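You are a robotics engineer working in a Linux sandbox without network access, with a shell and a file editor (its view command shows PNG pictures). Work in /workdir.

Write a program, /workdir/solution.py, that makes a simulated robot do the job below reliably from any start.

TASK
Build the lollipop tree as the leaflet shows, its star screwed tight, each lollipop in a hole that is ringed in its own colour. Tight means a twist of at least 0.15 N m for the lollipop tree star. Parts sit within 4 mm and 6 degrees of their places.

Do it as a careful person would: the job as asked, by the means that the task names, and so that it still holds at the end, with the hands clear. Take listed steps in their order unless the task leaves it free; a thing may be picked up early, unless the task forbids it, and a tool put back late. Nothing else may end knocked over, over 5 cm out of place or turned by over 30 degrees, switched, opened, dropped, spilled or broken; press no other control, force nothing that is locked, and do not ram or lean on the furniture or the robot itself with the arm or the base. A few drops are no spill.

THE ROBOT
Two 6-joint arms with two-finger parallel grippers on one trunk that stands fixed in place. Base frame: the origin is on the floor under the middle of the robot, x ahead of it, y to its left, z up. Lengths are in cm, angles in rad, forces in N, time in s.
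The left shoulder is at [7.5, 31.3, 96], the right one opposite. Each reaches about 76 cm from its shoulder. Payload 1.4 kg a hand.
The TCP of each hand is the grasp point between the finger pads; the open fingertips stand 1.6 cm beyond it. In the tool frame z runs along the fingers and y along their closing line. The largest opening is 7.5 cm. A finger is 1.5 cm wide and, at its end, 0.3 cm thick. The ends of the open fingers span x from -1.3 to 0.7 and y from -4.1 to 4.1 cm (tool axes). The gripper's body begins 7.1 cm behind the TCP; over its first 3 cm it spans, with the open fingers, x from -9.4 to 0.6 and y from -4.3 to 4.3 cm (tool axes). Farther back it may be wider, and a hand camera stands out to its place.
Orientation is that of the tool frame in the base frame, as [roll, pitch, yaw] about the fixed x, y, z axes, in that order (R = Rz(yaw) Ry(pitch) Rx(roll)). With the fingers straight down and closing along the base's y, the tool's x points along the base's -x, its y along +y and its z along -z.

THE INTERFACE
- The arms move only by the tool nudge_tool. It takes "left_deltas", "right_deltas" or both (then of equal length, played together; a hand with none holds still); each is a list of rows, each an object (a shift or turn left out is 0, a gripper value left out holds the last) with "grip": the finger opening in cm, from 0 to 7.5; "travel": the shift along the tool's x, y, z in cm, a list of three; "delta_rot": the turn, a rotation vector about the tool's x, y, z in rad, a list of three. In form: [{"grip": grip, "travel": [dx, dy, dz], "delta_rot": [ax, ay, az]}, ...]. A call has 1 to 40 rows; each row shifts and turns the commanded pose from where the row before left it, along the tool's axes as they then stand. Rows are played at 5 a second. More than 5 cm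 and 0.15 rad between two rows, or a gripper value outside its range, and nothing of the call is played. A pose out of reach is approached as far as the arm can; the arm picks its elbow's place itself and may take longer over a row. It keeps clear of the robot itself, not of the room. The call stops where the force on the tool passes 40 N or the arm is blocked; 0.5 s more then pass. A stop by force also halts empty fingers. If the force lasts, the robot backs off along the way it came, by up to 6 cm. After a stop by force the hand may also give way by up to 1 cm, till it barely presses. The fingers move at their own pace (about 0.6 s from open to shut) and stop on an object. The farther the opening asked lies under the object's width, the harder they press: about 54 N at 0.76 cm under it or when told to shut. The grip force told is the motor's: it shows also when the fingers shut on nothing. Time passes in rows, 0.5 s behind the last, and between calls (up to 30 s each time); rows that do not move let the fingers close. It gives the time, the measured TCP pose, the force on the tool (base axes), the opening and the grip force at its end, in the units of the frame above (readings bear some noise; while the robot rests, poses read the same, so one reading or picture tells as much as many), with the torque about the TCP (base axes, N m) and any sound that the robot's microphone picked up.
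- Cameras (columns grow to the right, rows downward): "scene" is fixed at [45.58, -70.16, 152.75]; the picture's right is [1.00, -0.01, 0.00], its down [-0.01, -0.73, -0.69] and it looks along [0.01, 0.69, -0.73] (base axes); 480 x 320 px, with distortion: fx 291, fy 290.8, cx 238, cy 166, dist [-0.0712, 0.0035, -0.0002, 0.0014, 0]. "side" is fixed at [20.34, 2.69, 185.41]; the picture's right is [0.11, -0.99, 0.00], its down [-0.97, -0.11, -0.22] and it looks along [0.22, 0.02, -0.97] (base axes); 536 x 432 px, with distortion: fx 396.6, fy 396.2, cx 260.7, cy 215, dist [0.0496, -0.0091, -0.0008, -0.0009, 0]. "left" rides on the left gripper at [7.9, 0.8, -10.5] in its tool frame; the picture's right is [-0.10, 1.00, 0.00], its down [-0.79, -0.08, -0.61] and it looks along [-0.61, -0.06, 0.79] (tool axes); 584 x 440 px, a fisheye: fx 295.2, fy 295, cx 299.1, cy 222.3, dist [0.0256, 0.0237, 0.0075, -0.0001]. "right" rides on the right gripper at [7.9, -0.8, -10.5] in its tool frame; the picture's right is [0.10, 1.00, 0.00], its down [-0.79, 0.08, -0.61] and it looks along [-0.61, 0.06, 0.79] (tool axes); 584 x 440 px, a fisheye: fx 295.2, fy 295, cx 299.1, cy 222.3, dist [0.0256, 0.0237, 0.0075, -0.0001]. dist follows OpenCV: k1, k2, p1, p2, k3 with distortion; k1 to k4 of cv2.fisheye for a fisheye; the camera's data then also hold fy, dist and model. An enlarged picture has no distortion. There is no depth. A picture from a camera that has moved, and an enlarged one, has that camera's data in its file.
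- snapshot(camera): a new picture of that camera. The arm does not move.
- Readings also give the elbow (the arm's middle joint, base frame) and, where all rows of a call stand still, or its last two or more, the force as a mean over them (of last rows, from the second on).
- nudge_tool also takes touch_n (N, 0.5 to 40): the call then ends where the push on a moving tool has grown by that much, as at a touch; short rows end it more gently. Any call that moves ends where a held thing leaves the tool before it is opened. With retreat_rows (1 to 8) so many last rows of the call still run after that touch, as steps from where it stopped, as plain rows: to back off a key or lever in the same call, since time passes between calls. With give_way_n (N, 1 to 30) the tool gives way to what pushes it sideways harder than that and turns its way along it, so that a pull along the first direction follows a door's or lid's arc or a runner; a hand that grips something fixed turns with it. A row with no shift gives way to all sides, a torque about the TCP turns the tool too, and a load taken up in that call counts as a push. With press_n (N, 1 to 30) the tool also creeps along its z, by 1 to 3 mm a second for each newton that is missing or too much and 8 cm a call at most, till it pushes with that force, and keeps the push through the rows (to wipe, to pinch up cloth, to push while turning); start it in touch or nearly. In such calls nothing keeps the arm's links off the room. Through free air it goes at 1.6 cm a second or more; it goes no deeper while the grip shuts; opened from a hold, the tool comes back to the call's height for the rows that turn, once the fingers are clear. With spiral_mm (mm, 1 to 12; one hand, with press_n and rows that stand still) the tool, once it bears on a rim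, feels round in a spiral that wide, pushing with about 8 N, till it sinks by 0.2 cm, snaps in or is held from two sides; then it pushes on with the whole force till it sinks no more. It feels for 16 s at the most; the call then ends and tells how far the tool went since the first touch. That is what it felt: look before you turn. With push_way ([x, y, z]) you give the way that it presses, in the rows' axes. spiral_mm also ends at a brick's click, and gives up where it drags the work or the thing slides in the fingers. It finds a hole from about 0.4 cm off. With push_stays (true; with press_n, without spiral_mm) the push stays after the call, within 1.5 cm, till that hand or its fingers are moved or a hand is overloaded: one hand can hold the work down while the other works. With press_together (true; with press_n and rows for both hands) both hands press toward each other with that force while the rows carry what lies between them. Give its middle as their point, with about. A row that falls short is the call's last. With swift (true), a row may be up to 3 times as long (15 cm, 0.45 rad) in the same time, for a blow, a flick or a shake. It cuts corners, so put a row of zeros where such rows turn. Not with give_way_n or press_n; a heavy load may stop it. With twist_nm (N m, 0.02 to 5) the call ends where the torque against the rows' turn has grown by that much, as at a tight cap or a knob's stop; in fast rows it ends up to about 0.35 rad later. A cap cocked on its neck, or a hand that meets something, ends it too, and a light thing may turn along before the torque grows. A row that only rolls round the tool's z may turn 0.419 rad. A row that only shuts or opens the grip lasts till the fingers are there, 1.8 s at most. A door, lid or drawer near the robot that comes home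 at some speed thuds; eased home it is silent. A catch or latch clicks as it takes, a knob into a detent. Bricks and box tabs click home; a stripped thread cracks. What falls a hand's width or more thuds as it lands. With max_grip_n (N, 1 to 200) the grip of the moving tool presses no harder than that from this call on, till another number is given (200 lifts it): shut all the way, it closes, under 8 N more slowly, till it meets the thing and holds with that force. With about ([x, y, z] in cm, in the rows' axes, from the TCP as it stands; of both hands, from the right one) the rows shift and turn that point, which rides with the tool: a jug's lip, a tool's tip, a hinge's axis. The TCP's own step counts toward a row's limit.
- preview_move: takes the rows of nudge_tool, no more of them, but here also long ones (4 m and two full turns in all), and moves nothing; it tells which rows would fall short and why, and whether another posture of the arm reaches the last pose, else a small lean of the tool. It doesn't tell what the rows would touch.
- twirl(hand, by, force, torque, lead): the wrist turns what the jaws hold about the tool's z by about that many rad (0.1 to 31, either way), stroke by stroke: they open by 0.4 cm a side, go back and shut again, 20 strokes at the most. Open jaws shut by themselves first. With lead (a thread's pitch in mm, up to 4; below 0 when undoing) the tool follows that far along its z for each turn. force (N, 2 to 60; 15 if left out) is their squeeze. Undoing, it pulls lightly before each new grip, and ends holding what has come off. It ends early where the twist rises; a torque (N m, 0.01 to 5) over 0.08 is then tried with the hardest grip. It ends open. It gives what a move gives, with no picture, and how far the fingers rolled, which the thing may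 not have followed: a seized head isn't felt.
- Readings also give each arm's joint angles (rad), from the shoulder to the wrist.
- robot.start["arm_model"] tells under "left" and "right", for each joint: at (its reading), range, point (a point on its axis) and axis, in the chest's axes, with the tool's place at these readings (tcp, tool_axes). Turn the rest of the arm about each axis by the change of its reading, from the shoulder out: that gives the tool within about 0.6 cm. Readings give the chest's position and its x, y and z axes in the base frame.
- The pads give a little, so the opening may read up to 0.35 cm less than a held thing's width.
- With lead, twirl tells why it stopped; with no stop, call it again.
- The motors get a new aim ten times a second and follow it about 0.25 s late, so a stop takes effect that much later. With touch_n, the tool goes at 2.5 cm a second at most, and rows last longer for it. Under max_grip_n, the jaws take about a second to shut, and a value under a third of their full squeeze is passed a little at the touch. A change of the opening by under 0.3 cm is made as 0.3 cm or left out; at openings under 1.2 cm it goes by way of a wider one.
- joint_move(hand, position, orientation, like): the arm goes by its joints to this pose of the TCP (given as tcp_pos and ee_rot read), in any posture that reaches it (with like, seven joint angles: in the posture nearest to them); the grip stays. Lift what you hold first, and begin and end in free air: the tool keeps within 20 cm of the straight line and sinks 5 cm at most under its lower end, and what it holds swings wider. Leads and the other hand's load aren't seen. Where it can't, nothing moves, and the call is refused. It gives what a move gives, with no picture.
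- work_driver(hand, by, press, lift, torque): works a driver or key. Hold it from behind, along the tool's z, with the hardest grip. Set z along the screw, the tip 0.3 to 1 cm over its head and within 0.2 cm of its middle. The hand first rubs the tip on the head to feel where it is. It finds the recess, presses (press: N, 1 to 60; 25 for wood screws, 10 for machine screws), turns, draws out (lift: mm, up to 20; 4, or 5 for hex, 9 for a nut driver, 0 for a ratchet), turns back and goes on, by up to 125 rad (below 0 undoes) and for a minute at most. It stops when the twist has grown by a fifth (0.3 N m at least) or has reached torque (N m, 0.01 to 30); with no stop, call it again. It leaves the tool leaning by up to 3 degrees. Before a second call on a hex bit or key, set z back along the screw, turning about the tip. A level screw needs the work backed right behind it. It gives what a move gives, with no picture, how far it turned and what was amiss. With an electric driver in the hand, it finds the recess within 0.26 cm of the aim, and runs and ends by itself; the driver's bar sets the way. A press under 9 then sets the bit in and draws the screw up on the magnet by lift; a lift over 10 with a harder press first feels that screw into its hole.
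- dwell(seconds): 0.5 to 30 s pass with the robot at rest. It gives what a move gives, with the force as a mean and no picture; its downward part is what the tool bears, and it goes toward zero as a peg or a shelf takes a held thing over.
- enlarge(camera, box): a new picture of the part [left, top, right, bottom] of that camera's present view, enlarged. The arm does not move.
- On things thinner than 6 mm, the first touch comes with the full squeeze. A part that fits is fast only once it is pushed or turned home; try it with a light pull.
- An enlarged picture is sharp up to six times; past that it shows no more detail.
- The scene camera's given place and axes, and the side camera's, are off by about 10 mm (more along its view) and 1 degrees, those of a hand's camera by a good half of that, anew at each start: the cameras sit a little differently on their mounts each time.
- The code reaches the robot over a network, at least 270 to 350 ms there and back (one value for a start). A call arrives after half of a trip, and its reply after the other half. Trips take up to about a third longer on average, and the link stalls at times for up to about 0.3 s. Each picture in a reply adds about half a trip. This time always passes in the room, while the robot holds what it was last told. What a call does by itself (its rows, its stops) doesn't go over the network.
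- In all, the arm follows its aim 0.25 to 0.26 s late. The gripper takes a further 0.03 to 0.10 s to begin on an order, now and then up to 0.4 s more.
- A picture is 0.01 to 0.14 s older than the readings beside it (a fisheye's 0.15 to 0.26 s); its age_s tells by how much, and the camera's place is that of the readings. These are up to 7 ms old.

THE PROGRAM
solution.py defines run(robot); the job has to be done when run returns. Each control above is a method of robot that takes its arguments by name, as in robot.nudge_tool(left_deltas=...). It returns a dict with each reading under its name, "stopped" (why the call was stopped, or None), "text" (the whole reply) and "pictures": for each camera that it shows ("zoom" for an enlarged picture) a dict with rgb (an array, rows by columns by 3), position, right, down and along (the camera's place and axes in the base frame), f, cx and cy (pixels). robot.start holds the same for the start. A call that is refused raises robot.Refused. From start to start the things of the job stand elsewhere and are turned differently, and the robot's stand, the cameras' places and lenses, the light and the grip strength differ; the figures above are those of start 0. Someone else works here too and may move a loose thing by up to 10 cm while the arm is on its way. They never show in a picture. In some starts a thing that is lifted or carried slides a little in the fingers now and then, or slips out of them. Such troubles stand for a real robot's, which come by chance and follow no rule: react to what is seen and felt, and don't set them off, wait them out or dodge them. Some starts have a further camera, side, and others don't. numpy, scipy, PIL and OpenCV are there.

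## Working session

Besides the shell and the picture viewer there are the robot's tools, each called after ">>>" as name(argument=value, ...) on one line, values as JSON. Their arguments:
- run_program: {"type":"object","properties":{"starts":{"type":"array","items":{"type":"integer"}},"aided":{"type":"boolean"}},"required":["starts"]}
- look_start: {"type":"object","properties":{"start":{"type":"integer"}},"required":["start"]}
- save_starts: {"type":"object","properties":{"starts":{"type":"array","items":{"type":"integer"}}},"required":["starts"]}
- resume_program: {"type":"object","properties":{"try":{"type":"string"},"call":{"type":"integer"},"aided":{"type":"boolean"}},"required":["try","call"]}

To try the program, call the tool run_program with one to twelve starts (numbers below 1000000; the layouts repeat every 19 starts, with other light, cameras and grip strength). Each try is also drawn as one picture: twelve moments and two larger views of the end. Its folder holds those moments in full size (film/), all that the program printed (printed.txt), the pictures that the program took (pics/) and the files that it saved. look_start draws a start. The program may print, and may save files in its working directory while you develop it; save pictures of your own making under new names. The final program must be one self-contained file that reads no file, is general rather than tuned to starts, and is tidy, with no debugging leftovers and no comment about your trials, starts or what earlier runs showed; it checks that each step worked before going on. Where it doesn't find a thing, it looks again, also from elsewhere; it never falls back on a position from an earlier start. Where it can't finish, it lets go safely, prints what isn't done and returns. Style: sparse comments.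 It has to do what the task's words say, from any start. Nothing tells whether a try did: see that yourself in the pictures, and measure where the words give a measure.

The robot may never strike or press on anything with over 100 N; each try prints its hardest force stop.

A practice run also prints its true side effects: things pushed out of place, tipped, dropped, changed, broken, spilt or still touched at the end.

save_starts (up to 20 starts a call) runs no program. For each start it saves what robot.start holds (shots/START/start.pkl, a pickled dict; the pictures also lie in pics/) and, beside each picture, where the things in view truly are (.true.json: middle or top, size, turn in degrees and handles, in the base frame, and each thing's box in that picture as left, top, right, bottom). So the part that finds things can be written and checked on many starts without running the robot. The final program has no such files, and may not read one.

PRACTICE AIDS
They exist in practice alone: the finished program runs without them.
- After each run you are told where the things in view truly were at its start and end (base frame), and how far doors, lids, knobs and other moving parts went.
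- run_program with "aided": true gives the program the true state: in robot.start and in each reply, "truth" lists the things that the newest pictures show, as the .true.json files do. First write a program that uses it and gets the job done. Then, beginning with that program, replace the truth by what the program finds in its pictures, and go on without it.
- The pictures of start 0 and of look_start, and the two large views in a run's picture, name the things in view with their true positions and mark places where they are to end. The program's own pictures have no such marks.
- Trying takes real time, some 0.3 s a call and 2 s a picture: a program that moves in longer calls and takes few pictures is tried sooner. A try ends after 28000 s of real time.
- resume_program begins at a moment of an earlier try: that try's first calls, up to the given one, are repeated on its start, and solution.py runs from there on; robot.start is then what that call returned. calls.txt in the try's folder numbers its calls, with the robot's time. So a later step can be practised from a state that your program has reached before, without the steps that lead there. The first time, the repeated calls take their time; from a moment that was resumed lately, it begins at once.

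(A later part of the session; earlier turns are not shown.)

```bash
cd /workdir; cat dev/p9.py dev/e9.py dev/dbg.py
```

```text
# ---------------------------------------------------------------- the job

class Slot:
    """A place on the tree: what belongs there, its mouth in the base's frame, and the thing that fills it."""

    def __init__(self, label, mouth):
        self.label, self.mouth, self.thing = label, mouth, None
        self.kind, self.upper = 'lollipop' if label in SWEETS else label, mouth[2] > 0
        self.tolerance = 0.15 if self.upper else 0.2
        self.home = radial(mouth) @ pose(-(SUNK[self.kind] + ENTRY[self.kind]) * Z)


class Job(Planter):
    def __init__(self, robot):
        super().__init__(robot)
        self.refused, self.slots, self.last_seen, self.tight = robot.Refused, [], {}, False

    def build(self):
        self.survey()
        self.assemble()

    def assemble(self):
        core = [Slot('trunk', 0 * Z), Slot('tier', SHAFT * Z), Slot('bead', ROD * Z), Slot('star', ROD * Z)]
        lower = sorted(map(Slot, self.ring_colours, BASE_HOLES), key=lambda slot: -slot.mouth[0])
        upper = sorted([Slot('pink', hole + BODY * Z) for hole in TIER_HOLES], key=lambda slot: -slot.mouth[0])
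        self.slots = core + lower + upper
        for _ in range(4):
            self.tight = all(map(self.fill, core)) and self.attempt(self.tighten, core[-1].thing)
            if self.tight:
                break
            self.attempt(self.refind_base)
            self.attempt(self.check_stack, core)
        else:
            return
        self.attempt(self.refind_base)
        for _ in range(3):
            self.plant(lower)
            self.plant(upper)
            self.finish(lower, upper)
            if all(slot.thing for slot in self.slots):
                break

    def finish(self, lower, upper):
        """Straightens the lollipops, which a jolt may upset again, till one look finds them all well or one missing."""
        slots = lower + upper
        for rounds_left in range(7, -1, -1):
            seen = all([self.attempt(self.inspect, lower), self.attempt(self.inspect, upper)])
            if not all(slot.thing for slot in slots):
                return
            # On the tier even a square lean is close to the limit, so those are set upright while there is time.
            todo = [(slot, slot.upper and rounds_left > 1) for slot in slots]
            todo = [(slot, upright) for slot, upright in todo if self.remedies(slot, upright)]
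            LOG('ROUND', rounds_left, seen, [s.label for s, _ in todo], self.arms[0].robot.clock); SAVE(f'at{CALLS[0]}', (self,))  #D
            if seen and not todo:
                return
            # A push away from the trunk is apt to shake the tree, so those come before the others on the tier.
            for slot, upright in sorted(todo, key=lambda item: item[1] and 1 + (self.lean(item[0].thing, item[0].mouth)[0] > -FULL)):
                self.straighten(slot, upright)

    def attempt(self, step, *details):
        """Runs a step; where it fails, deals with the trouble and gives False."""
        try:
            step(*details)
            return True
        except (Trouble, self.refused, ValueError, LookupError) as trouble:
            LOG('TROUBLE', repr(trouble), '' if isinstance(trouble, Trouble) else traceback.format_exc())  #D
            with contextlib.suppress(Trouble, self.refused):
                self.recover(trouble)
            return False

    def recover(self, trouble):
        for arm in self.arms:
            if arm.load and arm.load.placed:
                self.let_go(arm, 1.2)
        if isinstance(trouble, Lost):
            self.forget(trouble.thing)
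        elif isinstance(trouble, Shifted):
            self.refind_base()

    def forget(self, thing):
        arm = thing.holder
        if arm and arm.width > EMPTY:
            with contextlib.suppress(Lost):
                self.set_aside(arm)
        if thing.holder:
            arm.load, thing.holder = None, None
        self.last_seen[thing.label] = thing.middle, thing.failures
        self.things.remove(thing)
        for slot in self.slots:
            if slot.thing is thing:
                slot.thing = None

    def plant(self, slots):
        """Fills the open slots, first those whose lollipops are easy to pick."""
        for label in {slot.label for slot in slots} & set(self.last_seen):
            self.attempt(self.loose, label)
        for limit in 18, NEVER:
            for k, slot in enumerate(slots):
                # A hole at the back is hard to get at between filled ones: it comes first, and is straightened at once.
                hinders = any(not s.thing and s.mouth[0] > 4 and norm(s.mouth - slot.mouth) < 6 for s in slots[:k])
                if not slot.thing and (limit == NEVER or not hinders) and self.fill(slot, limit) and slot.mouth[0] > 6:
                    self.straighten(slot, False)
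                    slot.tolerance = 0.26

    def askew(self, slot):
        return slot.thing and slot.kind == 'lollipop' and self.remedies(slot)

    def undone(self, slots):
        return [slot for slot in slots if not slot.thing or self.askew(slot)]

    def straighten(self, slot, upright):
        for _ in range(5):
            choices = slot.thing and self.remedies(slot, upright)
            if choices and self.attempt(self.push, slot.thing, slot.mouth, choices, 0.16 if upright else 0.05):
                continue
            if not self.askew(slot):
                return
            if not self.attempt(self.set_again, slot.thing, slot.mouth):
                self.attempt(self.refind_base)
                return

    def fill(self, slot, limit=NEVER):
        """Fills a slot, unless picking a thing for it costs more than the limit."""
        for _ in range(6):
            if slot.thing or self.attempt(self.supply, slot, limit):
                break
        self.empty_hands()
        LOG('FILLED' if slot.thing else 'OPEN', slot.label, slot.mouth, self.arms[0].robot.clock); SAVE(f'at{CALLS[0]}', (self,))  #D
        return bool(slot.thing)

    def supply(self, slot, limit):
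        place = self.base @ slot.home
        held = [arm.load for arm in self.arms if arm.load and arm.load.label == slot.label]
        loose = held or self.loose(slot.label)
        if not loose or slot.thing:
            return
        outlook = self.outlook(loose[0], [place])
        costs = [0 if t.holder else self.best_pick(t, outlook)[0] for t in loose]
        if min(costs) < min(limit + min(cost.min() for cost in outlook.values()), NEVER):
            thing = loose[np.argmin(costs)]
            self.mount(thing, slot, self.bring(thing, place, outlook))

    def mount(self, thing, slot, T):
        arm = thing.holder
        joint = self.seat(arm, slot.mouth, T)
        slot.thing, thing.placed = thing, True
        if thing.kind == 'star':
            self.start_thread(arm)
        elif thing.kind == 'lollipop':
            self.release(joint, slot.mouth)
        else:
            self.leave(joint)
            thing.T = self.base @ slot.home

    def empty_hands(self):
        for arm in self.arms * 3:
            if arm.load:
                self.attempt(self.set_aside, arm)

    def loose(self, label):
        """The things with this label that are still to be placed; missing ones are looked for."""
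        known = lambda: [t for t in self.things if t.label == label]
        middle, failures = self.last_seen.pop(label, (None, []))
        areas = [(pose([*middle[:2], self.floor + 2]), 10, 4)] if middle is not None else []
        sides = sorted((-1, 1), key=lambda side: -side * (middle[1] if areas else 1))
        areas += [(self.mat @ pose([3, 24 * side, 2]), 22, 8) for side in sides]
        views = []
        for centre, half, count in areas:
            if len(known()) >= WANTED[label]:
                break
            arm = self.arms[int(centre[1, 3] < self.base[1, 3])]
            self.park(self.other(arm))
            self.cover(arm, level_grid(centre, (-min(half, 18), min(half, 18) + 1), (-half, half + 1), 2.5).reshape(-1, 3), count, views)
            for thing in self.find(label, list(views)):
                LOG('   found', thing.name, at(thing.T), axis(thing.T))  #D
                if len(known()) < WANTED[label] and all(norm(thing.middle - t.middle) > 2 for t in known()):
                    thing.failures = failures
                    self.admit(thing)
        return [t for t in known() if not t.placed]

    def admit(self, thing):
        """Takes note of a thing that has been found, be it in its slot or loose."""
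        for slot in self.slots:
            home = self.base @ slot.home
            if not slot.thing and slot.label == thing.label and norm(thing.middle - at(home) - MIDDLE[thing.kind] * Z) < 1.4:
                slot.thing, thing.placed = thing, True
                thing.T = thing.T if thing.kind == 'star' else home
        if thing.placed or all(solid.distance(thing.middle) > 0.6 for t in self.things if t.placed for solid in solids_of(t)):
            self.things.append(thing)

    def refind_base(self):
        """Finds the base anew from its rings; what is on it moves along."""
        views = []
        for arm in self.arms:
            self.park(self.other(arm))
            self.cover(arm, carry(self.base, BASE_HOLES), 2, views, 32)
        marks = [(view.on_level(px, self.base[2, 3]), hole) for view in views for px, hue, _ in ring_marks(view, 31) if view.ray(px)[2] < -0.4
                 for hole, colour in zip(BASE_HOLES, self.ring_colours) if hue[colour] < min(hue.values()) + 0.1]
        if len(marks) < 12:
            raise Trouble('the base is not in sight')
        points, holes = map(np.array, zip(*marks))
        turns = pose(R=self.base[:3, :3]) @ turn(Z, np.arange(-1.55, 1.55, 0.03))
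        middles = points - carry(turns, holes)
        votes = np.array([np.maximum(0.8 - cdist(m, m), 0).sum(1) for m in middles])
        k, n = np.unravel_index(votes.argmax(), votes.shape)
        base, count = fit_rings(views, pose(middles[k, n]) @ turns[k], BASE_HOLES, [1, 1, 0.05, 0.002, 0.002, 0.1], (1.0, 0.6, 0.4))
        LOG('   base', at(inv(self.base) @ base), np.degrees(rotvec(inv(self.base) @ base)), count)  #D
        if count < 6:
            raise Trouble('the base is not in sight')
        moved = inv(self.base) @ base
        base = self.base @ pose(at(moved) * [1, 1, 0]) @ turn(Z, rotvec(moved)[2])
        for thing in self.things:
            if thing.placed:
                thing.T = base @ inv(self.base) @ thing.T
        self.base = base

    def check_stack(self, slots):
        """Opens the slots of the parts that are gone from the top of the stack."""
        for slot in [slot for slot in slots[::-1] if slot.thing]:
            thing, views = slot.thing, []
            for arm in self.arms:
                self.park(self.other(arm))
                self.cover(arm, thing.middle[None], 1, views, enlarge=carry(thing.T, FILLING[thing.kind][:, :3]))
            guesses = thing.T @ turn(Z, np.arange(0, PI, 0.4) if thing.kind == 'star' else [0])
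            if any(locate([view], thing, guesses, [0.4] * 3 + [0.05] * 3, pose())[1] > 0.35 for view in views):
                return
            LOG('GONE', slot.label, slot.mouth)  #D
            self.forget(thing)

    def look_over(self, slots):
        """For each filled slot, the nearest views that show its lollipop."""
        views, filled = [], [slot for slot in slots if slot.thing]
        extent = np.r_[carry(self.base, [slot.mouth for slot in slots]), carry(self.base, [slot.mouth + 6 * Z for slot in slots])]
        for k, arm in enumerate(self.arms * 2):
            unseen = [slot.thing.middle for slot in filled if k < 2 or len(slot.thing.showing(views)) < 2]
            if unseen:
                self.park(self.other(arm))
                self.cover(arm, np.array(unseen), 1 + (len(slots) > 4 or k > 1), views, enlarge=extent)
        return {slot: slot.thing.showing(views)[:4] for slot in filled}

    def inspect(self, slots):
        """Measures how the lollipops lean, and opens the slots of those that are gone."""
        for again in False, True:
            shown, shifts = self.look_over(slots), []
            for slot, views in shown.items():
                seen = [s for s in (self.standing(slot.thing, slot.mouth, view) for view in views) if s]
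                shifts += [norm(at(hole) - carry(self.base, [slot.mouth])[0]) for hole, _ in seen] or [FAR]
                if seen:
                    ball = np.median([at(T) for _, T in seen], 0)
                    slot.thing.T = self.base @ radial(slot.mouth) @ frame(ball, ball + 0.9 * Z)
                    LOG('   SEEN', slot.label, slot.mouth, ball[:2], *[at(s[1])[:2] for s in seen], 'truth', TRUTH(self.arms[0].robot, slot.thing))  #D
            gone = [slot for slot, views in shown.items() if len(views) < 2]
            LOG('   shifts', np.percentile(shifts or [0], [50, 100]))  #D
            if again or not gone and np.median(shifts or [0]) < 0.5:
                break
            self.refind_base()
        for slot in gone:
            LOG('GONE', slot.label, slot.mouth)  #D
            self.forget(slot.thing)

    def withdraw(self):
        self.empty_hands()
        for arm in self.arms * 2:
            self.attempt(self.park, arm)
        faults = [f'{slot.label} ({"askew" if slot.thing else "missing"})' for slot in self.undone(self.slots)] if self.slots else ['the whole tree']
        faults += ['star (not tight)'] * (not self.tight)
        print('Not done: ' + ', '.join(faults) if faults else 'The lollipop tree is built.')


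def run(robot):
    robot = Spy(robot)  #D
    job = Job(robot)
    try:
        job.build()
    except Exception as trouble:
        print('Stopped:', trouble)
        LOG(traceback.format_exc())  #D
    job.withdraw()
    LOG('END', robot.clock, [(x['name'][:3], x['tilt']) for x in robot.truth or []])  #D
import traceback, pickle, time, os, io, types
np.set_printoptions(precision=2, suppress=True, linewidth=170)
CALLS = [0]; TROUBLES = [0]
OFF = os.environ.get('OFF')
def LOG(*a):
    a = [round(float(x), 2) if isinstance(x, (float, np.floating)) else x for x in a]
    TROUBLES[0] += a[0] == 'TROUBLE'
    if OFF: print(*a)
    else:
        with open('log.txt', 'a') as f: print(CALLS[0], *a, file=f)
_G = globals()
class _P(pickle.Pickler):
    def persistent_id(self, o):
        if type(o).__name__ in ('Robot', 'Spy'): return 'robot'
        if isinstance(o, type) and _G.get(o.__name__) is o and o.__module__ == __name__: return 'class:' + o.__name__
        if isinstance(o, dict) and 'smooth' in o: return 'cache'
class _U(pickle.Unpickler):
    robot = None
    def find_class(self, m, n):
        return Exception if n == 'Refused' else super().find_class(m, n)
    def persistent_load(self, k):
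        return self.robot if k == 'robot' else {} if k == 'cache' else _G.get(k[6:], _G['Job'])
def SAVE(name, obj):
    if OFF: return
    with open(name + '.pkl', 'wb') as f: _P(f).dump(obj)
def LOAD(path, robot=None):
    u = _U(open(path, 'rb')); u.robot = robot
    return u.load()
class Spy:
    def __init__(self, robot):
        self.r = robot; self.start = robot.start; self.Refused = robot.Refused; self.truth = robot.start.get('truth'); self.clock = 0
    def __getattr__(self, name):
        def call(**kw):
            CALLS[0] += 1
            if (self.clock > 4300 or TROUBLES[0] > 24) and not self.__dict__.get('cut'):
                self.cut = 1; raise RuntimeError('cut short')
            r = getattr(self.r, name)(**kw)
            if r.get('truth'): self.truth = r['truth']
            self.clock = r.get('clock', self.clock); self.last = r
            for k in r:
                if 'sound' in k or 'heard' in k: LOG('   SOUND', k, r[k])
            return r
        return call
KEEP = 1
def SHOT(v, tag, *shapes):
    if OFF: return
    im = v.rgb.copy(); os.makedirs('dbg', exist_ok=True)
    if KEEP: SAVE(f'dbg/{CALLS[0]:04d}_{tag}', (v, shapes))
    for pieces, T in shapes:
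        p, n, px, w = edges(v, pieces, T, .1)
        for a, b in zip(v.project(carry(T, p)), w):
            cv2.circle(im, tuple(int(round(c)) for c in a), 1, (0, 255, 0) if b > .25 else (255, 0, 0), -1)
    cv2.putText(im, f'{CALLS[0]} {tag}', (5, 30), 0, 1, (255, 255, 0), 2)
    os.makedirs('dbg', exist_ok=True); cv2.imwrite(f'dbg/{CALLS[0]:04d}_{tag}.jpg', im[..., ::-1])
def REVIVE(path, robot, cls):
    robot = Spy(robot); t, *rest = LOAD(path, robot); t.__class__ = cls
    for a in t.arms: a.robot = robot; a.read(robot.start); a.__dict__.setdefault('idle_twist', [.1])
    for x in t.things: x.failures = []; x.label = x.colour if x.kind == 'lollipop' else x.kind; x.pieces = Thing(x.kind, x.T, x.colour if x.kind == 'lollipop' else None).pieces
    level = t.arms[0].shoulder[2]; t.stand = [block((-30, -44, level - 16), (17.7, 44, level - 6)), block((-12, -7, level - 6), (6, 7, level + 90))]
    for s in t.__dict__.get('slots', []): s.upper = s.mouth[2] > 0; s.__dict__.setdefault('tolerance', .15 if s.upper else .2)
    t.refused = robot.Refused; t.__dict__.setdefault('slots', []); t.__dict__.setdefault('last_seen', {}); t.tight = True
    for a in t.arms: a.rest = np.array([0.35 * a.side, -0.3, 1.8, 1.22, 0, 0])
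    return t
def TRUTH(robot, thing):
    L = [x for x in robot.truth or [] if thing.name.split()[0] in x['name']]
    x = min(L, key=lambda x: norm(at(thing.T) - x['centre'])) if L else None
    return x and (x['centre'], x['tilt'], x['yaw'])
```

```bash
cd /workdir; cat dev/p8.py dev/p8a.py dev/p8b.py
```

```text
# ---------------------------------------------------------------- joining

def radial(mouth):
    """The frame of a mouth on the tree, with x pointing away from the trunk."""
    return pose(mouth) @ turn(Z, np.arctan2(mouth[1], mouth[0]))


class Joint:
    """Leads an arm's load to a mouth: a hole's rim or a peg's top, with z up."""

    def __init__(self, arm, mouth):
        self.arm, self.thing = arm, arm.load
        self.entry = pose(ENTRY[self.thing.kind] * Z)
        self.bias = at(arm.bias)
        self.face(mouth)

    def face(self, mouth):
        M = inv(mouth) @ self.thing.T
        yaw = np.arctan2(M[1, 0] - M[0, 1], M[0, 0] + M[1, 1])
        self.hole, self.mouth = mouth, mouth @ turn(Z, yaw - wrap(yaw, PI / 2) * (SYMMETRY[self.thing.kind] == 4))

    @property
    def tip(self):
        return at(inv(self.mouth) @ self.thing.T @ self.entry)

    def tool(self, point, tilt=0 * Z):
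        return self.mouth @ pose(point) @ turn(tilt) @ inv(self.entry) @ self.arm.hold

    def move(self, point, tilt=0 * Z, speed=2.5, **options):
        self.arm.slide(pose(self.bias) @ self.tool(point, tilt), speed, **options)
        LOG('      to', np.array(point), 'tip', self.tip, 'tilt', np.degrees(rotvec(inv(self.mouth) @ self.thing.T)), 'F', self.arm.force)  #D
        return self.tip

    def trace(self, points, tilt=0 * Z):
        self.arm.slide([pose(self.bias) @ self.tool(point, tilt) for point in points], 1.5)
        LOG('      trace', np.array(points[-1]), 'tip', self.tip, 'tilt', np.degrees(rotvec(inv(self.mouth) @ self.thing.T)), 'F', self.arm.force)  #D
        return self.tip

    def correct(self, miss, share):
        self.bias = self.bias - share * self.mouth[:3, :3] @ miss

    def hover(self, point, tilt=0 * Z, within=0.12, tries=3):
        for _ in range(tries):
            miss = self.move(point, tilt) - point
            if norm(miss[:2]) < within and abs(miss[2]) < 0.25:
                break
            self.correct(miss, 0.6)

    def drop_in(self, offset):
        """Tries to slip the load's tip in by lowering it straight."""
        for _ in range(2):
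            self.hover(offset + 0.35 * Z)
            if self.move(offset - 0.75 * Z, speed=1.5)[2] < -0.38:
                return True
        return False

    def dip(self, corner):
        return np.cross(Z, unit(corner)) * (0.18 if self.thing.kind == 'trunk' else -0.15)

    def corner_in(self, corner, offset):
        """Dips one corner of a square joint in, slides it home along the diagonal and straightens up."""
        tilt = self.dip(corner)
        self.hover(offset - 0.25 * corner + 0.85 * Z, tilt, 0.15, 2)
        self.move(offset - 0.25 * corner - 0.5 * Z, tilt, 1.5)
        self.move(offset + 0.45 * corner - 0.7 * Z, tilt, 1.2)
        self.move(offset + 0.1 * corner - 1.2 * Z, speed=1.5)
        return self.tip[2] < -0.55

    def push_home(self):
        """Pushes the load down, rocking it if it sticks; beside its place it would go deeper."""
        depth = SUNK[self.thing.kind]
        for tilt in [0 * Z, *circle(4, 0.035), 0 * Z]:
            tip = self.move(-(depth + 0.9) * Z, tilt)
            if tip[2] < 0.4 - depth:
                self.move([*tip[:2], tip[2] - 0.2])
                return tip[2] > -0.5 - depth
        return False

    @property
    def down(self):
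        """The way to aim for a straight push down, as the arm yields mostly at its shoulder."""
        out = (at(self.mouth) - self.arm.shoulder) @ self.mouth[:3, :3]
        return -Z + out * [1, 1, 0] * out[2] / norm(out[:2]) ** 2

    def feel_in(self, random):
        """Presses a stick's tip into its hole; where it misses, drags it lightly across."""
        self.hover(0.3 * Z, tries=2)
        hole, path = 0 * Z, [0 * Z]
        for k in range(5):
            tip = self.trace(path + list(hole + circle(4, 0.15) + np.linspace(0.4, 1.0, 4)[:, None] * self.down))
            if tip[2] < -0.4:
                return True
            hole, path = random.normal(0, 0.04 * k, 3) * [1, 1, 0], []
            way = unit((hole - tip) * [1, 1, 0])
            for pull in 0.4, 0.7, 1.0:
                if tip[2] > -0.2 and (hole - tip) @ way > 0.03:
                    self.correct(Z * (tip[2] > 0.1), 0.2)
                    tip = self.trace([hole + 0.3 * self.down, hole + pull * way + 0.3 * self.down])
        return False

    def sink(self):
        """Lowers a stick till it bears on its hole's bottom; beside the hole it would go deeper."""
        bottom, path = -SUNK['lollipop'] * Z, []
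        for press, least in (0.9, 1.35), (1.2, 1.25):
            depth = -self.trace([*path, bottom, bottom + press * self.down])[2]
            if depth > least:
                self.trace([bottom + 0.2 * self.down])
                return depth < 2.05
            path = list(circle(4, 0.3, -2))
        return False


class Fitter(Hands):
    def marks(self, upper):
        """What can be seen of the tree's base or of its upper part, in the base's frame."""
        if not upper:
            return ring_pieces(BASE_HOLES, self.ring_colours)
        return ring_pieces(TIER_HOLES + BODY * Z, ['pink'] * 4) + [('steel', tube(0.3, ROD - 0.9, ROD, 12))]

    def tree_view(self, arm, thing, mouth, upper, radius=9.5, before=None):
        """A picture of a thing and the marks around a mouth; from the other arm if this one sees them poorly."""
        near = np.array([points.mean(0) for _, points in self.marks(upper)])
        near = carry(self.base, near[norm((near - mouth)[:, :2]) < radius])
        eye = at(arm.T @ arm.eye)
        flat = unit(eye - (thing.middle if thing.placed else near.mean(0)))[2] < 0.3
        side = (flat or self.screened(arm, thing)) and self.side_view(arm, thing, at(before.T) if before else eye, 1.5, near)
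        return side or self.sight(arm, thing, 1.5, near)

    def tree_in(self, view, mouth, upper, doubt=1):
        """The tree's pose as a view shows it around a mouth, and how well."""
        spread = doubt * np.array([0.25, 0.25, 0.12, 0.025, 0.025, 0.05] if upper else [0.25, 0.25, 0.12, 0.008, 0.008, 0.015])
        attempt = lambda shift: fit([view], self.marks(upper), pose(shift) @ self.base, spread, pivot=pose(mouth * [1, 1, 0]))
        first = attempt(0 * Z)
        tree, quality = first if first[1] > 0.45 else max(first, *map(attempt, circle(6, 0.7)), key=lambda result: result[1])
        LOG('   tree', carry(tree, [mouth])[0] - carry(self.base, [mouth])[0], np.degrees(rotvec(tree @ inv(self.base))), 'q', quality)  #D
        return tree, quality

    def watch(self, arm, views, mouth, upper):
        """Measures the hold from pictures taken by the other arm, each of them placed by the tree's marks."""
        thing = arm.load
        for view in views:
            view.T = self.base @ inv(self.tree_in(view, mouth, upper)[0]) @ view.T
        T, quality = locate(views, thing, [thing.T], [0.3] * 3 + [1e-3 if thing.kind == 'lollipop' else 0.04] * 3, pose(), 0.15)
        LOG('   watch', at(T) - at(thing.T), np.degrees(axis(T) - axis(thing.T)), quality, [unit(at(v.T) - at(T)) for v in views])  #D
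        for k, view in enumerate(views): SHOT(view, f'watch{k}', (thing.pieces + [('white', tube(STICK, -TIP, -NECK, 24))] * (thing.kind == 'lollipop'), T), (self.marks(upper), self.base))  #D
        if quality > 0.22:
            thing.T, arm.hold = T, inv(T) @ arm.T

    def line_up(self, joint, mouth, height, doubtful=False):
        """Hovers over a mouth, given in the base's frame, and measures both the load and the tree; gives the change at the tip."""
        arm, upper = joint.arm, mouth[2] > 0 and joint.thing.kind != 'tier'
        point = height * Z
        if joint.thing.kind == 'lollipop':
            # The white tip shows best against the far side of the coloured ring.
            eye = at(inv(joint.mouth) @ joint.tool(point) @ arm.eye)
            behind = -0.85 * unit(eye * [1, 1, 0])
            point = behind + (eye - behind) * height / eye[2]
        joint.move(point, speed=4)
        view = self.tree_view(arm, joint.thing, mouth, upper)
        before, tip = arm.hold, joint.tip
        if view.arm is not arm:
            self.watch(arm, [self.tree_view(arm, joint.thing, mouth, upper, before=view), view], mouth, upper)
        elif not self.check_hold(arm, view) or doubtful:
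            self.examine(arm, view)
        if norm(rotvec(inv(before) @ arm.hold)) > 0.2:
            raise Trouble(f'the {joint.thing.name} has turned in the hand')
        tree, quality = self.tree_in(view, mouth, upper)
        SHOT(view, 'tree', (self.marks(upper), tree), (arm.load.pieces, arm.load.T))  #D
        if quality < 0.2:
            raise Shifted('the tree is not where it was')
        joint.face(tree @ radial(mouth))
        return norm(joint.tip - tip)

    def enter(self, joint, mouth, offset, doubtful):
        """Tries once to push the load home."""
        arm, kind = joint.arm, joint.thing.kind
        lead = (ROD - SHAFT) * (kind == 'tier')
        if self.line_up(joint, mouth, lead + 0.9, doubtful) > 0.35:
            self.line_up(joint, mouth, lead + 0.9)
        if kind == 'lollipop':
            return joint.feel_in(self.random) and joint.sink()
        if SYMMETRY[kind] == 4:
            if lead:
                joint.hover((lead + 0.5) * Z)
            corners = brick([-1, 1], [-1, 1], [0])
            tools = np.array([joint.tool(0 * Z, joint.dip(corner)) for corner in corners])
            cost = self.trial(arm, tools, [(0 * Z, 0, arm.width), (Z, 0, arm.width)], [joint.thing])
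            entered = joint.corner_in(corners[np.argmin(cost + self.random.uniform(0, 0.5, 4))], offset)
        else:
            entered = joint.drop_in(offset)
        return entered and (kind == 'star' or joint.push_home())

    def seat(self, arm, mouth, T):
        """Joins the load, still held, to the tree; T is the tool's pose when it is home."""
        thing = arm.load
        self.park(self.other(arm))
        self.go(arm, arm.ik(pose(RISE[thing.kind] * Z) @ T))
        joint = Joint(arm, self.base @ radial(mouth))
        ahead = unit(at(inv(self.base @ pose(mouth)) @ T @ arm.eye) * [1, 1, 0])
        try:
            for k, offset in enumerate(0.2 * np.array([0 * Z, 0 * Z, *self.random.permutation([ahead, -ahead]), *np.cross([Z, -Z], ahead)])):
                if self.enter(joint, mouth, offset, k % 2 and thing.kind == 'lollipop'):
                    return joint
            raise Trouble(f'the {thing.name} does not go in')
        except Trouble:
            arm.retreat(max(RISE[thing.kind] - SUNK[thing.kind] - joint.tip[2], 0.5) * Z)
            raise

    def leave(self, joint):
        """Lets go of a part that is home and sees that it stays there."""
        arm, thing = joint.arm, joint.thing
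        self.let_go(arm, 0.8)
        thing.T = home = joint.mouth @ pose(-(SUNK[thing.kind] + ENTRY[thing.kind]) * Z)
        seen = self.spot(arm, thing, [], 2)
        off = thing.middle - carry(home, [MIDDLE[thing.kind] * Z])[0]
        LOG('   left', off, axis(thing.T), TRUTH(arm.robot, thing), arm.robot.clock)  #D
        if not seen or norm(off) > 1.3:
            raise Lost(thing)


# ---------------------------------------------------------------- the star

PLATE = [g for g in GRASPS['star'] if g.zone == 'plate' and g.finish < NEVER]
NOTCH = 2 * PI / NOTCHES
TIGHT = 0.27


class Turner(Fitter):
    def best_stroke(self, star):
        """Arm, grasp, its pose on the star and the number of notches for the next clockwise stroke."""
        T = star.T @ spins(NOTCHES)[:, None] @ np.array([g.G for g in PLATE])
        stages = [(0 * Z, 0, 2.7), (0 * Z, 2.5, 4), (0 * Z, BACK, 5)]
        failed = sum(8 * np.exp(-(norm(T - F).sum(-1) / 1.5) ** 2) for F in star.failures[-3:])
        reach = sweeps(np.array([self.trial(arm, T, stages, [star]) + failed for arm in self.arms]))
        onward = reach.max((0, 2))
        onward = np.maximum(onward, np.roll(onward, NOTCHES // 2))
        options = [(n + 0.8 * min(onward[spin - n + d] for d in (-1, 0, 1)) - 2 * PLATE[k].finish, a, k, spin, n)
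                   for a, k, spin in itertools.product((0, 1), range(len(PLATE)), (0, NOTCHES // 2)) for n in range(1, reach[a, spin, k] + 1)]
        if not options:
            raise Trouble('the star is out of reach')
        _, a, k, spin, n = max(options)
        return self.arms[a], PLATE[k], spins(NOTCHES)[spin] @ PLATE[k].G, n

    def stroke(self, arm, notches):
        """Turns the held star clockwise and lets it go; tells whether the twist beyond the arm's friction was tight."""
        star = arm.load
        start = pose(-0.2 * Z) @ arm.bias @ star.T
        turned, firm = 0.0, []
        while turned < notches - 0.1 and len(firm) < 6 and (len(firm) < 2 or np.mean(firm[-2:]) < TIGHT):
            steps = turned + np.linspace(0, 0.4 if firm else min(3, notches - turned), 2 if firm else 4)[1:]
            path = arm.ik(start @ turn(Z, -steps * NOTCH) @ arm.hold)
            if leeway(path).min() < 0:
                break
            arm.play(list(path), **({} if firm else {'twist_nm': 0.18}))
            turned = steps[-1] if not arm.stopped else max(turned + 0.3, -rotvec(inv(start) @ star.T)[2] / NOTCH)
            net = arm.torque[2] - np.median(arm.idle_twist)
            firm = firm + [net] if net > 0.15 or (arm.stopped and not firm) else []
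            LOG('      turn', turned * 7.5, 'w', arm.width, 'M', arm.torque[2], 'net', net) if firm else 0  #D
            if not firm:
                arm.idle_twist.append(arm.torque[2])
        tight = len(firm) == 6 or len(firm) > 1 and np.mean(firm[-2:]) >= TIGHT
        if tight:
            # The trunk has been turned to the end of its play in the base; this eases it back to the middle.
            arm.slide(pose(at(start)) @ turn(Z, 0.065) @ pose(-at(star.T)) @ arm.T)
        self.let_go(arm, 1.8)
        return tight

    def start_thread(self, arm):
        """Gives the star, which the arm holds on the rod, its first turn."""
        star, loose = arm.load, arm.width + 1.8
        T = star.T @ turn(Z, -np.arange(1, 13) * NOTCH) @ arm.hold
        self.stroke(arm, np.cumprod(self.trial(arm, T, [(0 * Z, 0, loose), (0 * Z, 5, loose)], [star]) < 4).sum())

    def tighten(self, star):
        """Screws the star down, the hands taking turns."""
        star.failures, unseen, felt = [], 0, False
        for _ in range(40):
            arm, grasp, G, notches = self.best_stroke(star)
            self.park(self.other(arm))
            star.failures.append(star.T @ G)
            if not self.reach(arm, arm.ik(star.T @ G @ pose(-BACK * Z)), 4.0):
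                continue
            unseen = 0 if self.spot(arm, star, [], 2) else unseen + 1
            if unseen == 3:
                raise Lost(star)
            if unseen:
                continue
            LOG('stroke', arm.name, notches, at(inv(self.base) @ star.T), arm.robot.clock)  #D
            down = at(inv(self.base) @ star.T)[2] < BODY + HUB + BEAD + 0.25
            arm.slide(arm.bias @ star.T @ G, 6)
            if self.close(arm, star, grasp, G, 4.0):
                star.failures, before, felt = [], felt, self.stroke(arm, notches)
                if felt and (down or before):
                    return
        raise Trouble('the star does not get tight')


# ---------------------------------------------------------------- the lollipops

LEANING = 0.07
FULL = 0.42
DEPTH = {False: 1.6, True: 1.48}


def pushers():
    """Ways to push a ball along z: their bother, the hand's opening, and the tool's poses around the ball's middle."""
    def around(point, way, rolls):
        return turn(Z, rolls) @ inv(frame(point, way, np.cross(Y, way) + 1e-3 * X))

    for edge, way in ([0, 0, 1.6], Z), ([0.6, 0, 1.6], unit([1, 0, 1.5])), ([0.6, 0, 1.6], unit([1.5, 0, 1])), ([0.62, 0, 0.9], X):
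        yield 0, 1.7, around(edge + 1.05 * way, way, np.add.outer([0, PI], [-0.35, -0.17, 0, 0.17, 0.35]).ravel())
        yield 4, 0, around(edge + BALL * way, way, np.arange(36) * PI / 18)
    for side, width, slope in itertools.product((1, -1), (3.5, 4.6), (0, 0.3, 0.55)):
        yield 3 + 4 * slope, width, turn(Y, -slope) @ around([-0.2, side * (BALL - width / 2), 0.9], side * Y, np.arange(36) * PI / 18)


class Planter(Turner):
    """A loose stick leans in its hole: within bounds along or across the tree's rim, too far between these ways."""

    def standing(self, thing, mouth, view=None, arm=None):
        """The frame of a hole and a lollipop's pose in it, as a view or an arm's camera shows them; or None."""
        upper = mouth[2] > 0
        view = view or self.tree_view(arm, thing, mouth, upper, 13)
        tree, certain = self.tree_in(view, mouth, upper, 2)
        hole = frame(at(tree @ radial(mouth)), axis(self.base), axis(tree @ radial(mouth), 0))
        guesses = np.array([at(inv(hole) @ thing.T) * [1, 1, 0]] if thing.holder else [0 * Z, *circle(4, 0.7)])
        doubt = 0.2 if thing.holder else 0.5
        T, quality = locate([view], thing, hole @ pose(guesses + (TIP - DEPTH[upper]) * Z), [doubt, doubt, 0.03] + [1e-3] * 3, pose())
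        ball = at(inv(hole) @ T)
        LOG('   ball', ball, 'from', at(inv(hole) @ thing.T), 'q', quality); SHOT(view, 'ball', (thing.pieces, T), (self.marks(upper), tree))  #D
        if certain > 0.2 and quality > 0.42 and norm(ball[:2]) < 1.3 and unit(at(view.T) - at(T))[2] > 0.25:
            return hole, frame(ball, ball + 0.9 * Z)
        return None

    def release(self, joint, mouth):
        """Lets go of a lollipop so that it leans squarely, or on the tier ready for a push, and measures how it stands."""
        arm, thing, upper = joint.arm, joint.thing, mouth[2] > 0
        if seen := self.standing(thing, mouth, arm=arm):
            thing.T = seen[0] @ seen[1]
            arm.hold = inv(thing.T) @ arm.T
            joint.face(seen[0])
        ways = circle(4, 1.3 if upper else 1, 0, upper * PI / 4)
        sides = ways @ (inv(joint.mouth) @ joint.hole)[:3, :3].T
        bottom, tilts, spares = -DEPTH[upper] * Z, LEANING * np.cross(Z, sides), (1.6, 1.2, 0.8)
        tools = np.array([joint.tool(bottom, tilt) for tilt in tilts])
        cost = np.array([self.trial(arm, tools, [(0 * Z, back, arm.width + spare) for back in (0, 1.5, 3, 5)], [thing], 0.2) - spare for spare in spares])
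        cost += self.random.uniform(0, 0.5, 4)
        cost += [min(self.best_push(thing, joint.hole, -0.6 * way)[0], 9) for way in ways] if upper else [0, 0.6, 0.4, 0.6]
        n, k = np.unravel_index(cost.argmin(), cost.shape)
        joint.trace([bottom + 0.1 * Z] * 2 + [bottom + 0.08 * sides[k] + (0.05 if upper else 0.15) * joint.down] * 2, tilts[k])
        LOG('   release', k, spares[n], cost[n], 'closing', axis(inv(joint.hole) @ arm.T, 1), 'ball', at(inv(joint.hole) @ thing.T), 'axis', np.degrees(axis(inv(joint.hole) @ thing.T)[:2]))  #D
        self.let_go(arm, spares[n])
        seen = self.standing(thing, mouth, arm=arm)
        if not seen and not self.spot(arm, thing, [], 2):
            raise Lost(thing)
        thing.T = self.base @ radial(mouth) @ (seen[1] if seen else pose((TIP - SUNK['lollipop']) * Z))
        LOG('   LEAN', thing.name, seen and at(seen[1]), 'truth', TRUTH(arm.robot, thing), arm.robot.clock)  #D

    def remedies(self, slot, upright=False):
        """The axes of its hole along which a push would bring a lollipop nearer to leaning squarely, or to standing upright."""
        lean = np.abs(self.lean(slot.thing, slot.mouth))
        full = [way for way in (X, Y) if lean @ way > FULL]
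        if upright:
            return full + [X + Y] * (len(full) == 2)
        return [X + Y - way for way in full if lean @ (X + Y - way) > slot.tolerance]

    def set_again(self, thing, mouth):
        """Takes hold of a lollipop in its hole and lets it go anew."""
        before, thing.failures = at(thing.T), []
        self.pick(thing, dict.fromkeys(self.arms, np.array([g.finish for g in GRASPS['lollipop']])))
        arm = thing.holder
        self.release(Joint(arm, pose(at(thing.T) - before) @ self.base @ radial(mouth)), mouth)

    def best_push(self, thing, hole, stroke):
        """Cost, arm, opening and the tool's pose for touching a lollipop's ball to push it by a stroke in its hole's frame."""
        options, way = [], hole[:3, :3] @ unit(stroke)
        for arm, (bother, width, poses) in itertools.product(self.arms, pushers()):
            if width != 1.7 and np.abs(stroke[:2]).min() > 0.3:
                continue
            T = frame(at(thing.T), way, Z) @ poses
            cost = np.maximum(self.trial(arm, T, [(-0.4 * way, back, width) for back in (0, 1.5, 3, 5)], []),
                              self.trial(arm, T, [(norm(stroke) * way, back, width + (width == 1.7)) for back in (0, 2)], [thing]))
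            cost += bother + sum(8 * np.exp(-(norm(T - F).sum(-1) / 2) ** 2) for F in thing.failures) + 6 * (width == 1.7) * axis(T, 1)[:, 2] ** 2
            alive = cost < NEVER
            if alive.any():
                E = T[alive] @ arm.eye
                marks = carry(hole, [*circle(4, 1.0), 6 * Z])
                shown = arm.lens.sample(unhidden(arm.lens), arm.lens.pixel(carry(inv(E), marks))).mean(1)
                rays = unit(at(thing.T) - at(E))
                cost[alive] += 8 * (1 - shown) + 6 * self.blindness(at(E), marks, thing) + 3 * (rays @ way) ** 2 + 6 * (1 + rays[:, 2]) ** 2
                cost[alive] += 0.2 * np.abs(arm.ik(T[alive]) - arm.q).max(1)
                options.append((cost.min(), arm, width, T[cost.argmin()]))
        return min(options, key=lambda option: option[0], default=(NEVER, None, None, None))

    def push(self, thing, mouth, choices, past):
        """Pushes a standing lollipop's ball along one of a choice of axes, from the side on which it leans to just past the middle."""
        hole, lean = self.base @ radial(mouth), self.lean(thing, mouth)
        options = []
        for axes in choices:
            goal = np.where(axes, -past, np.where(np.abs(lean) > FULL, 0.65, past)) * np.sign(lean)
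            cost, *rest = self.best_push(thing, hole, (goal - lean) * axes)
            options.append((cost - 4 * sum(axes), *rest, goal, unit(-np.sign(lean) * axes)))
        cost, arm, width, T, goal, way = min(options, key=lambda option: option[0])
        ahead = hole[:3, :3] @ way
        LOG('push', mouth, 'from', lean, 'to', goal, cost, arm and (arm.name, width, axis(T), ahead @ T[:3, :3]), self.arms[0].robot.clock)  #D
        if cost > (12 if mouth[2] else 6):
            raise Trouble(f'the {thing.name} cannot be pushed')
        self.park(self.other(arm))
        thing.failures.append(T)
        self.go(arm, arm.ik(pose(-0.4 * ahead) @ T @ pose(-4 * Z)), width)
        touch, seen = carry(inv(T), [at(thing.T)])[0], self.gauge(arm, thing, mouth)
        if not seen or norm(self.lean(thing, mouth) - lean) > 0.35:
            return
        hole, lean, target = seen[0], self.lean(thing, mouth), goal + at(seen[1]) * Z
        start = pose(carry(hole, [target + ((lean - goal) @ way - 0.4) * way])[0] - carry(T, [touch])[0]) @ T
        lacking = lambda: target - carry(inv(hole) @ arm.T, [touch])[0]
        across = lambda miss: np.clip(0.6 * (miss - (miss @ way) * way), -0.2, 0.2)
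        nudge = lambda shift, speed: arm.slide(pose(hole[:3, :3] @ shift) @ arm.fk(arm.aim), speed)
        arm.slide(arm.bias @ start, 4)
        arm.settle(start, touch, 0.2, 1)
        for _ in range(7):
            if lacking() @ way > 0.5:
                nudge(across(lacking()) + min(lacking() @ way - 0.35, 0.28) * way, 0.8)
                LOG('      run-up', lacking())  #D
        for _ in range(6):
            left = goal - self.lean(thing, mouth) if self.gauge(arm, thing, mouth) else 0 * Z
            LOG('   pushed', self.lean(thing, mouth), 'hand', carry(inv(hole) @ arm.T, [touch])[0], TRUTH(arm.robot, thing))  #D
            if left @ way < 0.06:
                break
            nudge(across(left * (width == 1.7) + lacking() * Z) * (left @ way > 0.25) + min(0.6 * left @ way, 0.2) * way, 0.3)
        if width == 1.7:
            arm.grip(2.7)
            self.gauge(arm, thing, mouth); LOG('   opened', self.lean(thing, mouth), TRUTH(arm.robot, thing))  #D
        arm.slide(pose(-0.5 * ahead) @ arm.fk(arm.aim))
        arm.back_off(4)
        self.gauge(arm, thing, mouth)
        thing.failures.pop()
        LOG('   PUSHED', self.lean(thing, mouth), TRUTH(arm.robot, thing), arm.robot.clock)  #D

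    def lean(self, thing, mouth):
        return at(inv(self.base @ radial(mouth)) @ thing.T) * [1, 1, 0]

    def gauge(self, arm, thing, mouth):
        seen = self.standing(thing, mouth, arm=arm)
        if seen:
            thing.T = self.base @ radial(mouth) @ seen[1]
        return seen
```

>>> run_program(starts=[0,7,15,2], aided=true)

```text
start 0: the program ran to its end; ended at 2655 s after 1629 calls; force stops 0; side effects: none; picture: runs/057_start0/film.png
truly, at the start (base frame, cm): lollipop tree trunk middle [42.8, 32.2, 76.4], turned 150.0 degrees; lollipop tree upper tier middle [34.3, 33.2, 76.4], turned 86.0 degrees; lollipop tree bead middle [38.0, -16.0, 76.2], turned -90.0 degrees; red ball lollipop middle [63.5, 37.2, 74.9], turned -156.0 degrees; orange ball lollipop middle [56.6, -22.4, 79.3], turned -90.0 degrees; green ball lollipop middle [49.4, -28.6, 79.3], turned -90.0 degrees; blue ball lollipop middle [59.6, 40.2, 76.2], turned -177.0 degrees; purple ball lollipop middle [50.2, -39.2, 76.2], turned -132.0 degrees; red ball lollipop middle [62.1, 28.8, 75.4], turned -58.0 degrees; orange ball lollipop middle [37.2, 43.0, 76.2], turned 106.0 degrees; green ball lollipop middle [43.1, -38.3, 76.2], turned -127.0 degrees; blue ball lollipop middle [53.5, 26.2, 76.2], turned -160.0 degrees; purple ball lollipop middle [44.5, 45.8, 76.2], turned 45.0 degrees; pink ball lollipop middle [49.6, -16.5, 79.3], turned -90.0 degrees; pink ball lollipop middle [54.8, 44.8, 75.3], turned 132.0 degrees; pink ball lollipop middle [56.4, -16.4, 79.3], turned -90.0 degrees
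truly, at the end (base frame, cm): lollipop tree trunk middle [48.5, 2.0, 83.6], turned -1.0 degrees; lollipop tree upper tier middle [48.5, 2.0, 86.5], turned -2.0 degrees; lollipop tree bead middle [48.4, 2.0, 89.4], turned -90.0 degrees; red ball lollipop middle [57.2, 2.1, 80.0], turned -113.0 degrees; orange ball lollipop middle [55.9, -3.3, 80.0], turned -89.0 degrees; green ball lollipop middle [50.9, -6.4, 80.0], turned -58.0 degrees; blue ball lollipop middle [50.9, 10.4, 80.0], turned 35.0 degrees; purple ball lollipop middle [55.4, 7.4, 80.0], turned -70.0 degrees; red ball lollipop middle [39.4, 1.9, 80.0], turned -49.0 degrees; orange ball lollipop middle [41.2, 6.9, 80.0], turned 31.0 degrees; green ball lollipop middle [45.6, 10.7, 80.0], turned 86.0 degrees; blue ball lollipop middle [45.6, -6.7, 80.0], turned -92.0 degrees; purple ball lollipop middle [41.1, -3.3, 80.0], turned -139.0 degrees; pink ball lollipop middle [51.7, 5.0, 89.7], turned -34.0 degrees; pink ball lollipop middle [44.9, -1.2, 89.7], turned -101.0 degrees; pink ball lollipop middle [45.5, 5.3, 89.7], turned -40.0 degrees
The lollipop tree is built.

start 7: the program ran to its end; ended at 2455 s after 1517 calls; force stops 0; side effects: none; picture: runs/057_start7/film.png
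truly, at the start (base frame, cm): lollipop tree trunk middle [33.5, 26.5, 82.9], turned 147.0 degrees; lollipop tree upper tier middle [32.4, 39.0, 76.4], turned -105.0 degrees; lollipop tree bead middle [38.0, -11.0, 76.2], turned -90.0 degrees; red ball lollipop middle [51.6, 38.4, 76.2], turned -145.0 degrees; orange ball lollipop middle [56.6, -17.4, 79.3], turned -90.0 degrees; green ball lollipop middle [51.9, -32.8, 76.2], turned -132.0 degrees; blue ball lollipop middle [61.7, 25.8, 76.2], turned -55.0 degrees; purple ball lollipop middle [56.6, -23.4, 79.3], turned -90.0 degrees; red ball lollipop middle [56.4, 25.6, 79.3], turned -90.0 degrees; orange ball lollipop middle [56.0, 50.4, 76.2], turned 45.0 degrees; green ball lollipop middle [56.6, -29.4, 79.3], turned -90.0 degrees; blue ball lollipop middle [52.3, 31.4, 76.2], turned -178.0 degrees; purple ball lollipop middle [51.1, 43.1, 76.2], turned 30.0 degrees; pink ball lollipop middle [45.1, -35.2, 75.3], turned 47.0 degrees; pink ball lollipop middle [47.1, 32.4, 76.2], turned -8.0 degrees; pink ball lollipop middle [56.4, -11.4, 79.3], turned -90.0 degrees
truly, at the end (base frame, cm): lollipop tree trunk middle [48.1, 6.9, 83.6], turned 85.0 degrees; lollipop tree upper tier middle [48.0, 6.9, 86.5], turned -97.0 degrees; lollipop tree bead middle [48.1, 6.9, 89.4], turned -103.0 degrees; red ball lollipop middle [38.9, 7.1, 80.0], turned -15.0 degrees; orange ball lollipop middle [55.1, 1.1, 80.0], turned -92.0 degrees; green ball lollipop middle [50.5, -2.0, 80.0], turned -96.0 degrees; blue ball lollipop middle [50.9, 15.5, 80.0], turned -71.0 degrees; purple ball lollipop middle [55.5, 11.6, 80.0], turned -139.0 degrees; red ball lollipop middle [57.0, 7.0, 80.0], turned -164.0 degrees;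 orange ball lollipop middle [40.8, 12.4, 80.0], turned 118.0 degrees; green ball lollipop middle [50.9, 3.4, 78.1], turned 137.0 degrees; blue ball lollipop middle [45.0, -1.7, 80.0], turned -156.0 degrees; purple ball lollipop middle [40.5, 1.8, 80.0], turned -130.0 degrees; pink ball lollipop middle [45.2, 11.0, 89.7], turned 151.0 degrees; pink ball lollipop middle [44.3, 3.7, 89.7], turned -85.0 degrees; pink ball lollipop middle [51.0, 3.8, 89.7], turned -74.0 degrees
Not done: orange (askew), blue (askew), green (askew), green (missing), purple (askew), pink (askew), pink (askew), pink (askew), pink (askew)

start 15: the program ran to its end; ended at 2914 s after 1804 calls; force stops 0; side effects: none; picture: runs/057_start15/film.png
truly, at the start (base frame, cm): lollipop tree trunk middle [46.5, 29.1, 76.3], turned -179.0 degrees; lollipop tree upper tier middle [37.5, 33.0, 76.4], turned -90.0 degrees; lollipop tree bead middle [38.0, -16.0, 76.2], turned -90.0 degrees; red ball lollipop middle [50.9, 41.6, 76.2], turned 3.0 degrees; orange ball lollipop middle [56.6, -22.4, 79.3], turned -90.0 degrees; green ball lollipop middle [46.4, -39.9, 76.2], turned -163.0 degrees; blue ball lollipop middle [69.1, 21.2, 75.3], turned 0.0 degrees; purple ball lollipop middle [56.6, -28.4, 79.3], turned -90.0 degrees; red ball lollipop middle [28.0, 22.4, 76.2], turned 156.0 degrees; orange ball lollipop middle [45.5, 44.1, 75.3], turned 172.0 degrees; green ball lollipop middle [57.7, -40.5, 76.2], turned 141.0 degrees; blue ball lollipop middle [56.6, 26.4, 79.3], turned -90.0 degrees; purple ball lollipop middle [39.1, 43.5, 76.2], turned -104.0 degrees; pink ball lollipop middle [49.6, -16.5, 79.3], turned -90.0 degrees; pink ball lollipop middle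 [51.9, 31.5, 76.2], turned 15.0 degrees; pink ball lollipop middle [56.4, -16.4, 79.3], turned -90.0 degrees
truly, at the end (base frame, cm): lollipop tree trunk middle [47.4, 2.0, 83.6], turned -9.0 degrees; lollipop tree upper tier middle [47.4, 2.0, 86.5], turned 171.0 degrees; lollipop tree bead middle [47.4, 2.0, 89.4], turned -98.0 degrees; red ball lollipop middle [38.3, 2.6, 80.0], turned 11.0 degrees; orange ball lollipop middle [54.3, -4.0, 80.0], turned -27.0 degrees; green ball lollipop middle [49.1, -6.8, 80.0], turned 36.0 degrees; blue ball lollipop middle [43.7, -5.9, 80.0], turned -160.0 degrees; purple ball lollipop middle [40.1, -2.8, 80.0], turned -56.0 degrees; red ball lollipop middle [55.8, 1.3, 80.0], turned -28.0 degrees; orange ball lollipop middle [40.5, 7.9, 80.0], turned -144.0 degrees; green ball lollipop middle [45.0, 10.4, 80.0], turned -54.0 degrees; blue ball lollipop middle [50.4, 10.2, 80.0], turned -135.0 degrees; purple ball lollipop middle [54.7, 6.8, 80.0], turned -4.0 degrees; pink ball lollipop middle [51.2, 4.8, 89.7], turned -111.0 degrees; pink ball lollipop middle [43.7, -0.6, 89.7], turned -36.0 degrees; pink ball lollipop middle [49.9, -1.8, 89.7], turned -90.0 degrees
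The lollipop tree is built.

start 2: the program ran to its end; ended at 4315 s after 2718 calls; force stops 0; side effects: none; picture: runs/057_start2/film.png
truly, at the start (base frame, cm): lollipop tree trunk middle [37.3, 20.5, 82.9], turned -50.0 degrees; lollipop tree upper tier middle [43.3, 33.6, 76.4], turned 44.0 degrees; lollipop tree bead middle [43.0, -21.0, 76.2], turned -90.0 degrees; red ball lollipop middle [55.3, 40.5, 76.2], turned -40.0 degrees; orange ball lollipop middle [57.7, -46.1, 76.2], turned -113.0 degrees; green ball lollipop middle [54.4, -33.6, 79.3], turned -90.0 degrees; blue ball lollipop middle [66.7, 31.9, 76.2], turned -25.0 degrees; purple ball lollipop middle [66.6, -44.4, 76.2], turned -121.0 degrees; red ball lollipop middle [45.6, 19.9, 76.2], turned 46.0 degrees; orange ball lollipop middle [56.7, 19.1, 76.1], turned -172.0 degrees; green ball lollipop middle [61.6, -39.4, 79.3], turned -90.0 degrees; blue ball lollipop middle [61.6, 21.4, 79.3], turned -90.0 degrees; purple ball lollipop middle [54.6, 27.6, 79.3], turned -90.0 degrees; pink ball lollipop middle [54.6, -21.5, 79.3], turned -90.0 degrees; pink ball lollipop middle [60.5, 41.9, 76.2], turned 30.0 degrees; pink ball lollipop middle [61.4, -21.4, 79.3], turned -90.0 degrees
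truly, at the end (base frame, cm): lollipop tree trunk middle [53.5, -3.0, 83.6], turned -93.0 degrees; lollipop tree upper tier middle [53.5, -3.0, 86.5], turned -3.0 degrees; lollipop tree bead middle [53.5, -3.0, 89.4], turned -117.0 degrees; red ball lollipop middle [44.4, -3.0, 80.0], turned 166.0 degrees; orange ball lollipop middle [60.8, -7.9, 80.0], turned 166.0 degrees; green ball lollipop middle [56.2, -11.7, 80.0], turned -56.0 degrees; blue ball lollipop middle [50.5, -11.2, 80.0], turned -80.0 degrees; purple ball lollipop middle [46.2, -7.9, 80.0], turned 171.0 degrees; red ball lollipop middle [61.9, -3.4, 80.0], turned 68.0 degrees; orange ball lollipop middle [46.1, 2.4, 80.0], turned 76.0 degrees; green ball lollipop middle [50.7, 5.6, 80.0], turned -73.0 degrees; blue ball lollipop middle [56.1, 5.1, 80.0], turned -120.0 degrees; purple ball lollipop middle [61.0, 2.3, 80.0], turned -136.0 degrees; pink ball lollipop middle [57.1, -6.5, 89.7], turned -71.0 degrees; pink ball lollipop middle [50.6, -6.1, 89.7], turned 19.0 degrees; pink ball lollipop middle [49.9, 0.5, 89.7], turned -71.0 degrees
Stopped: cut short
Not done: red (askew), pink (askew), pink (askew)
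```

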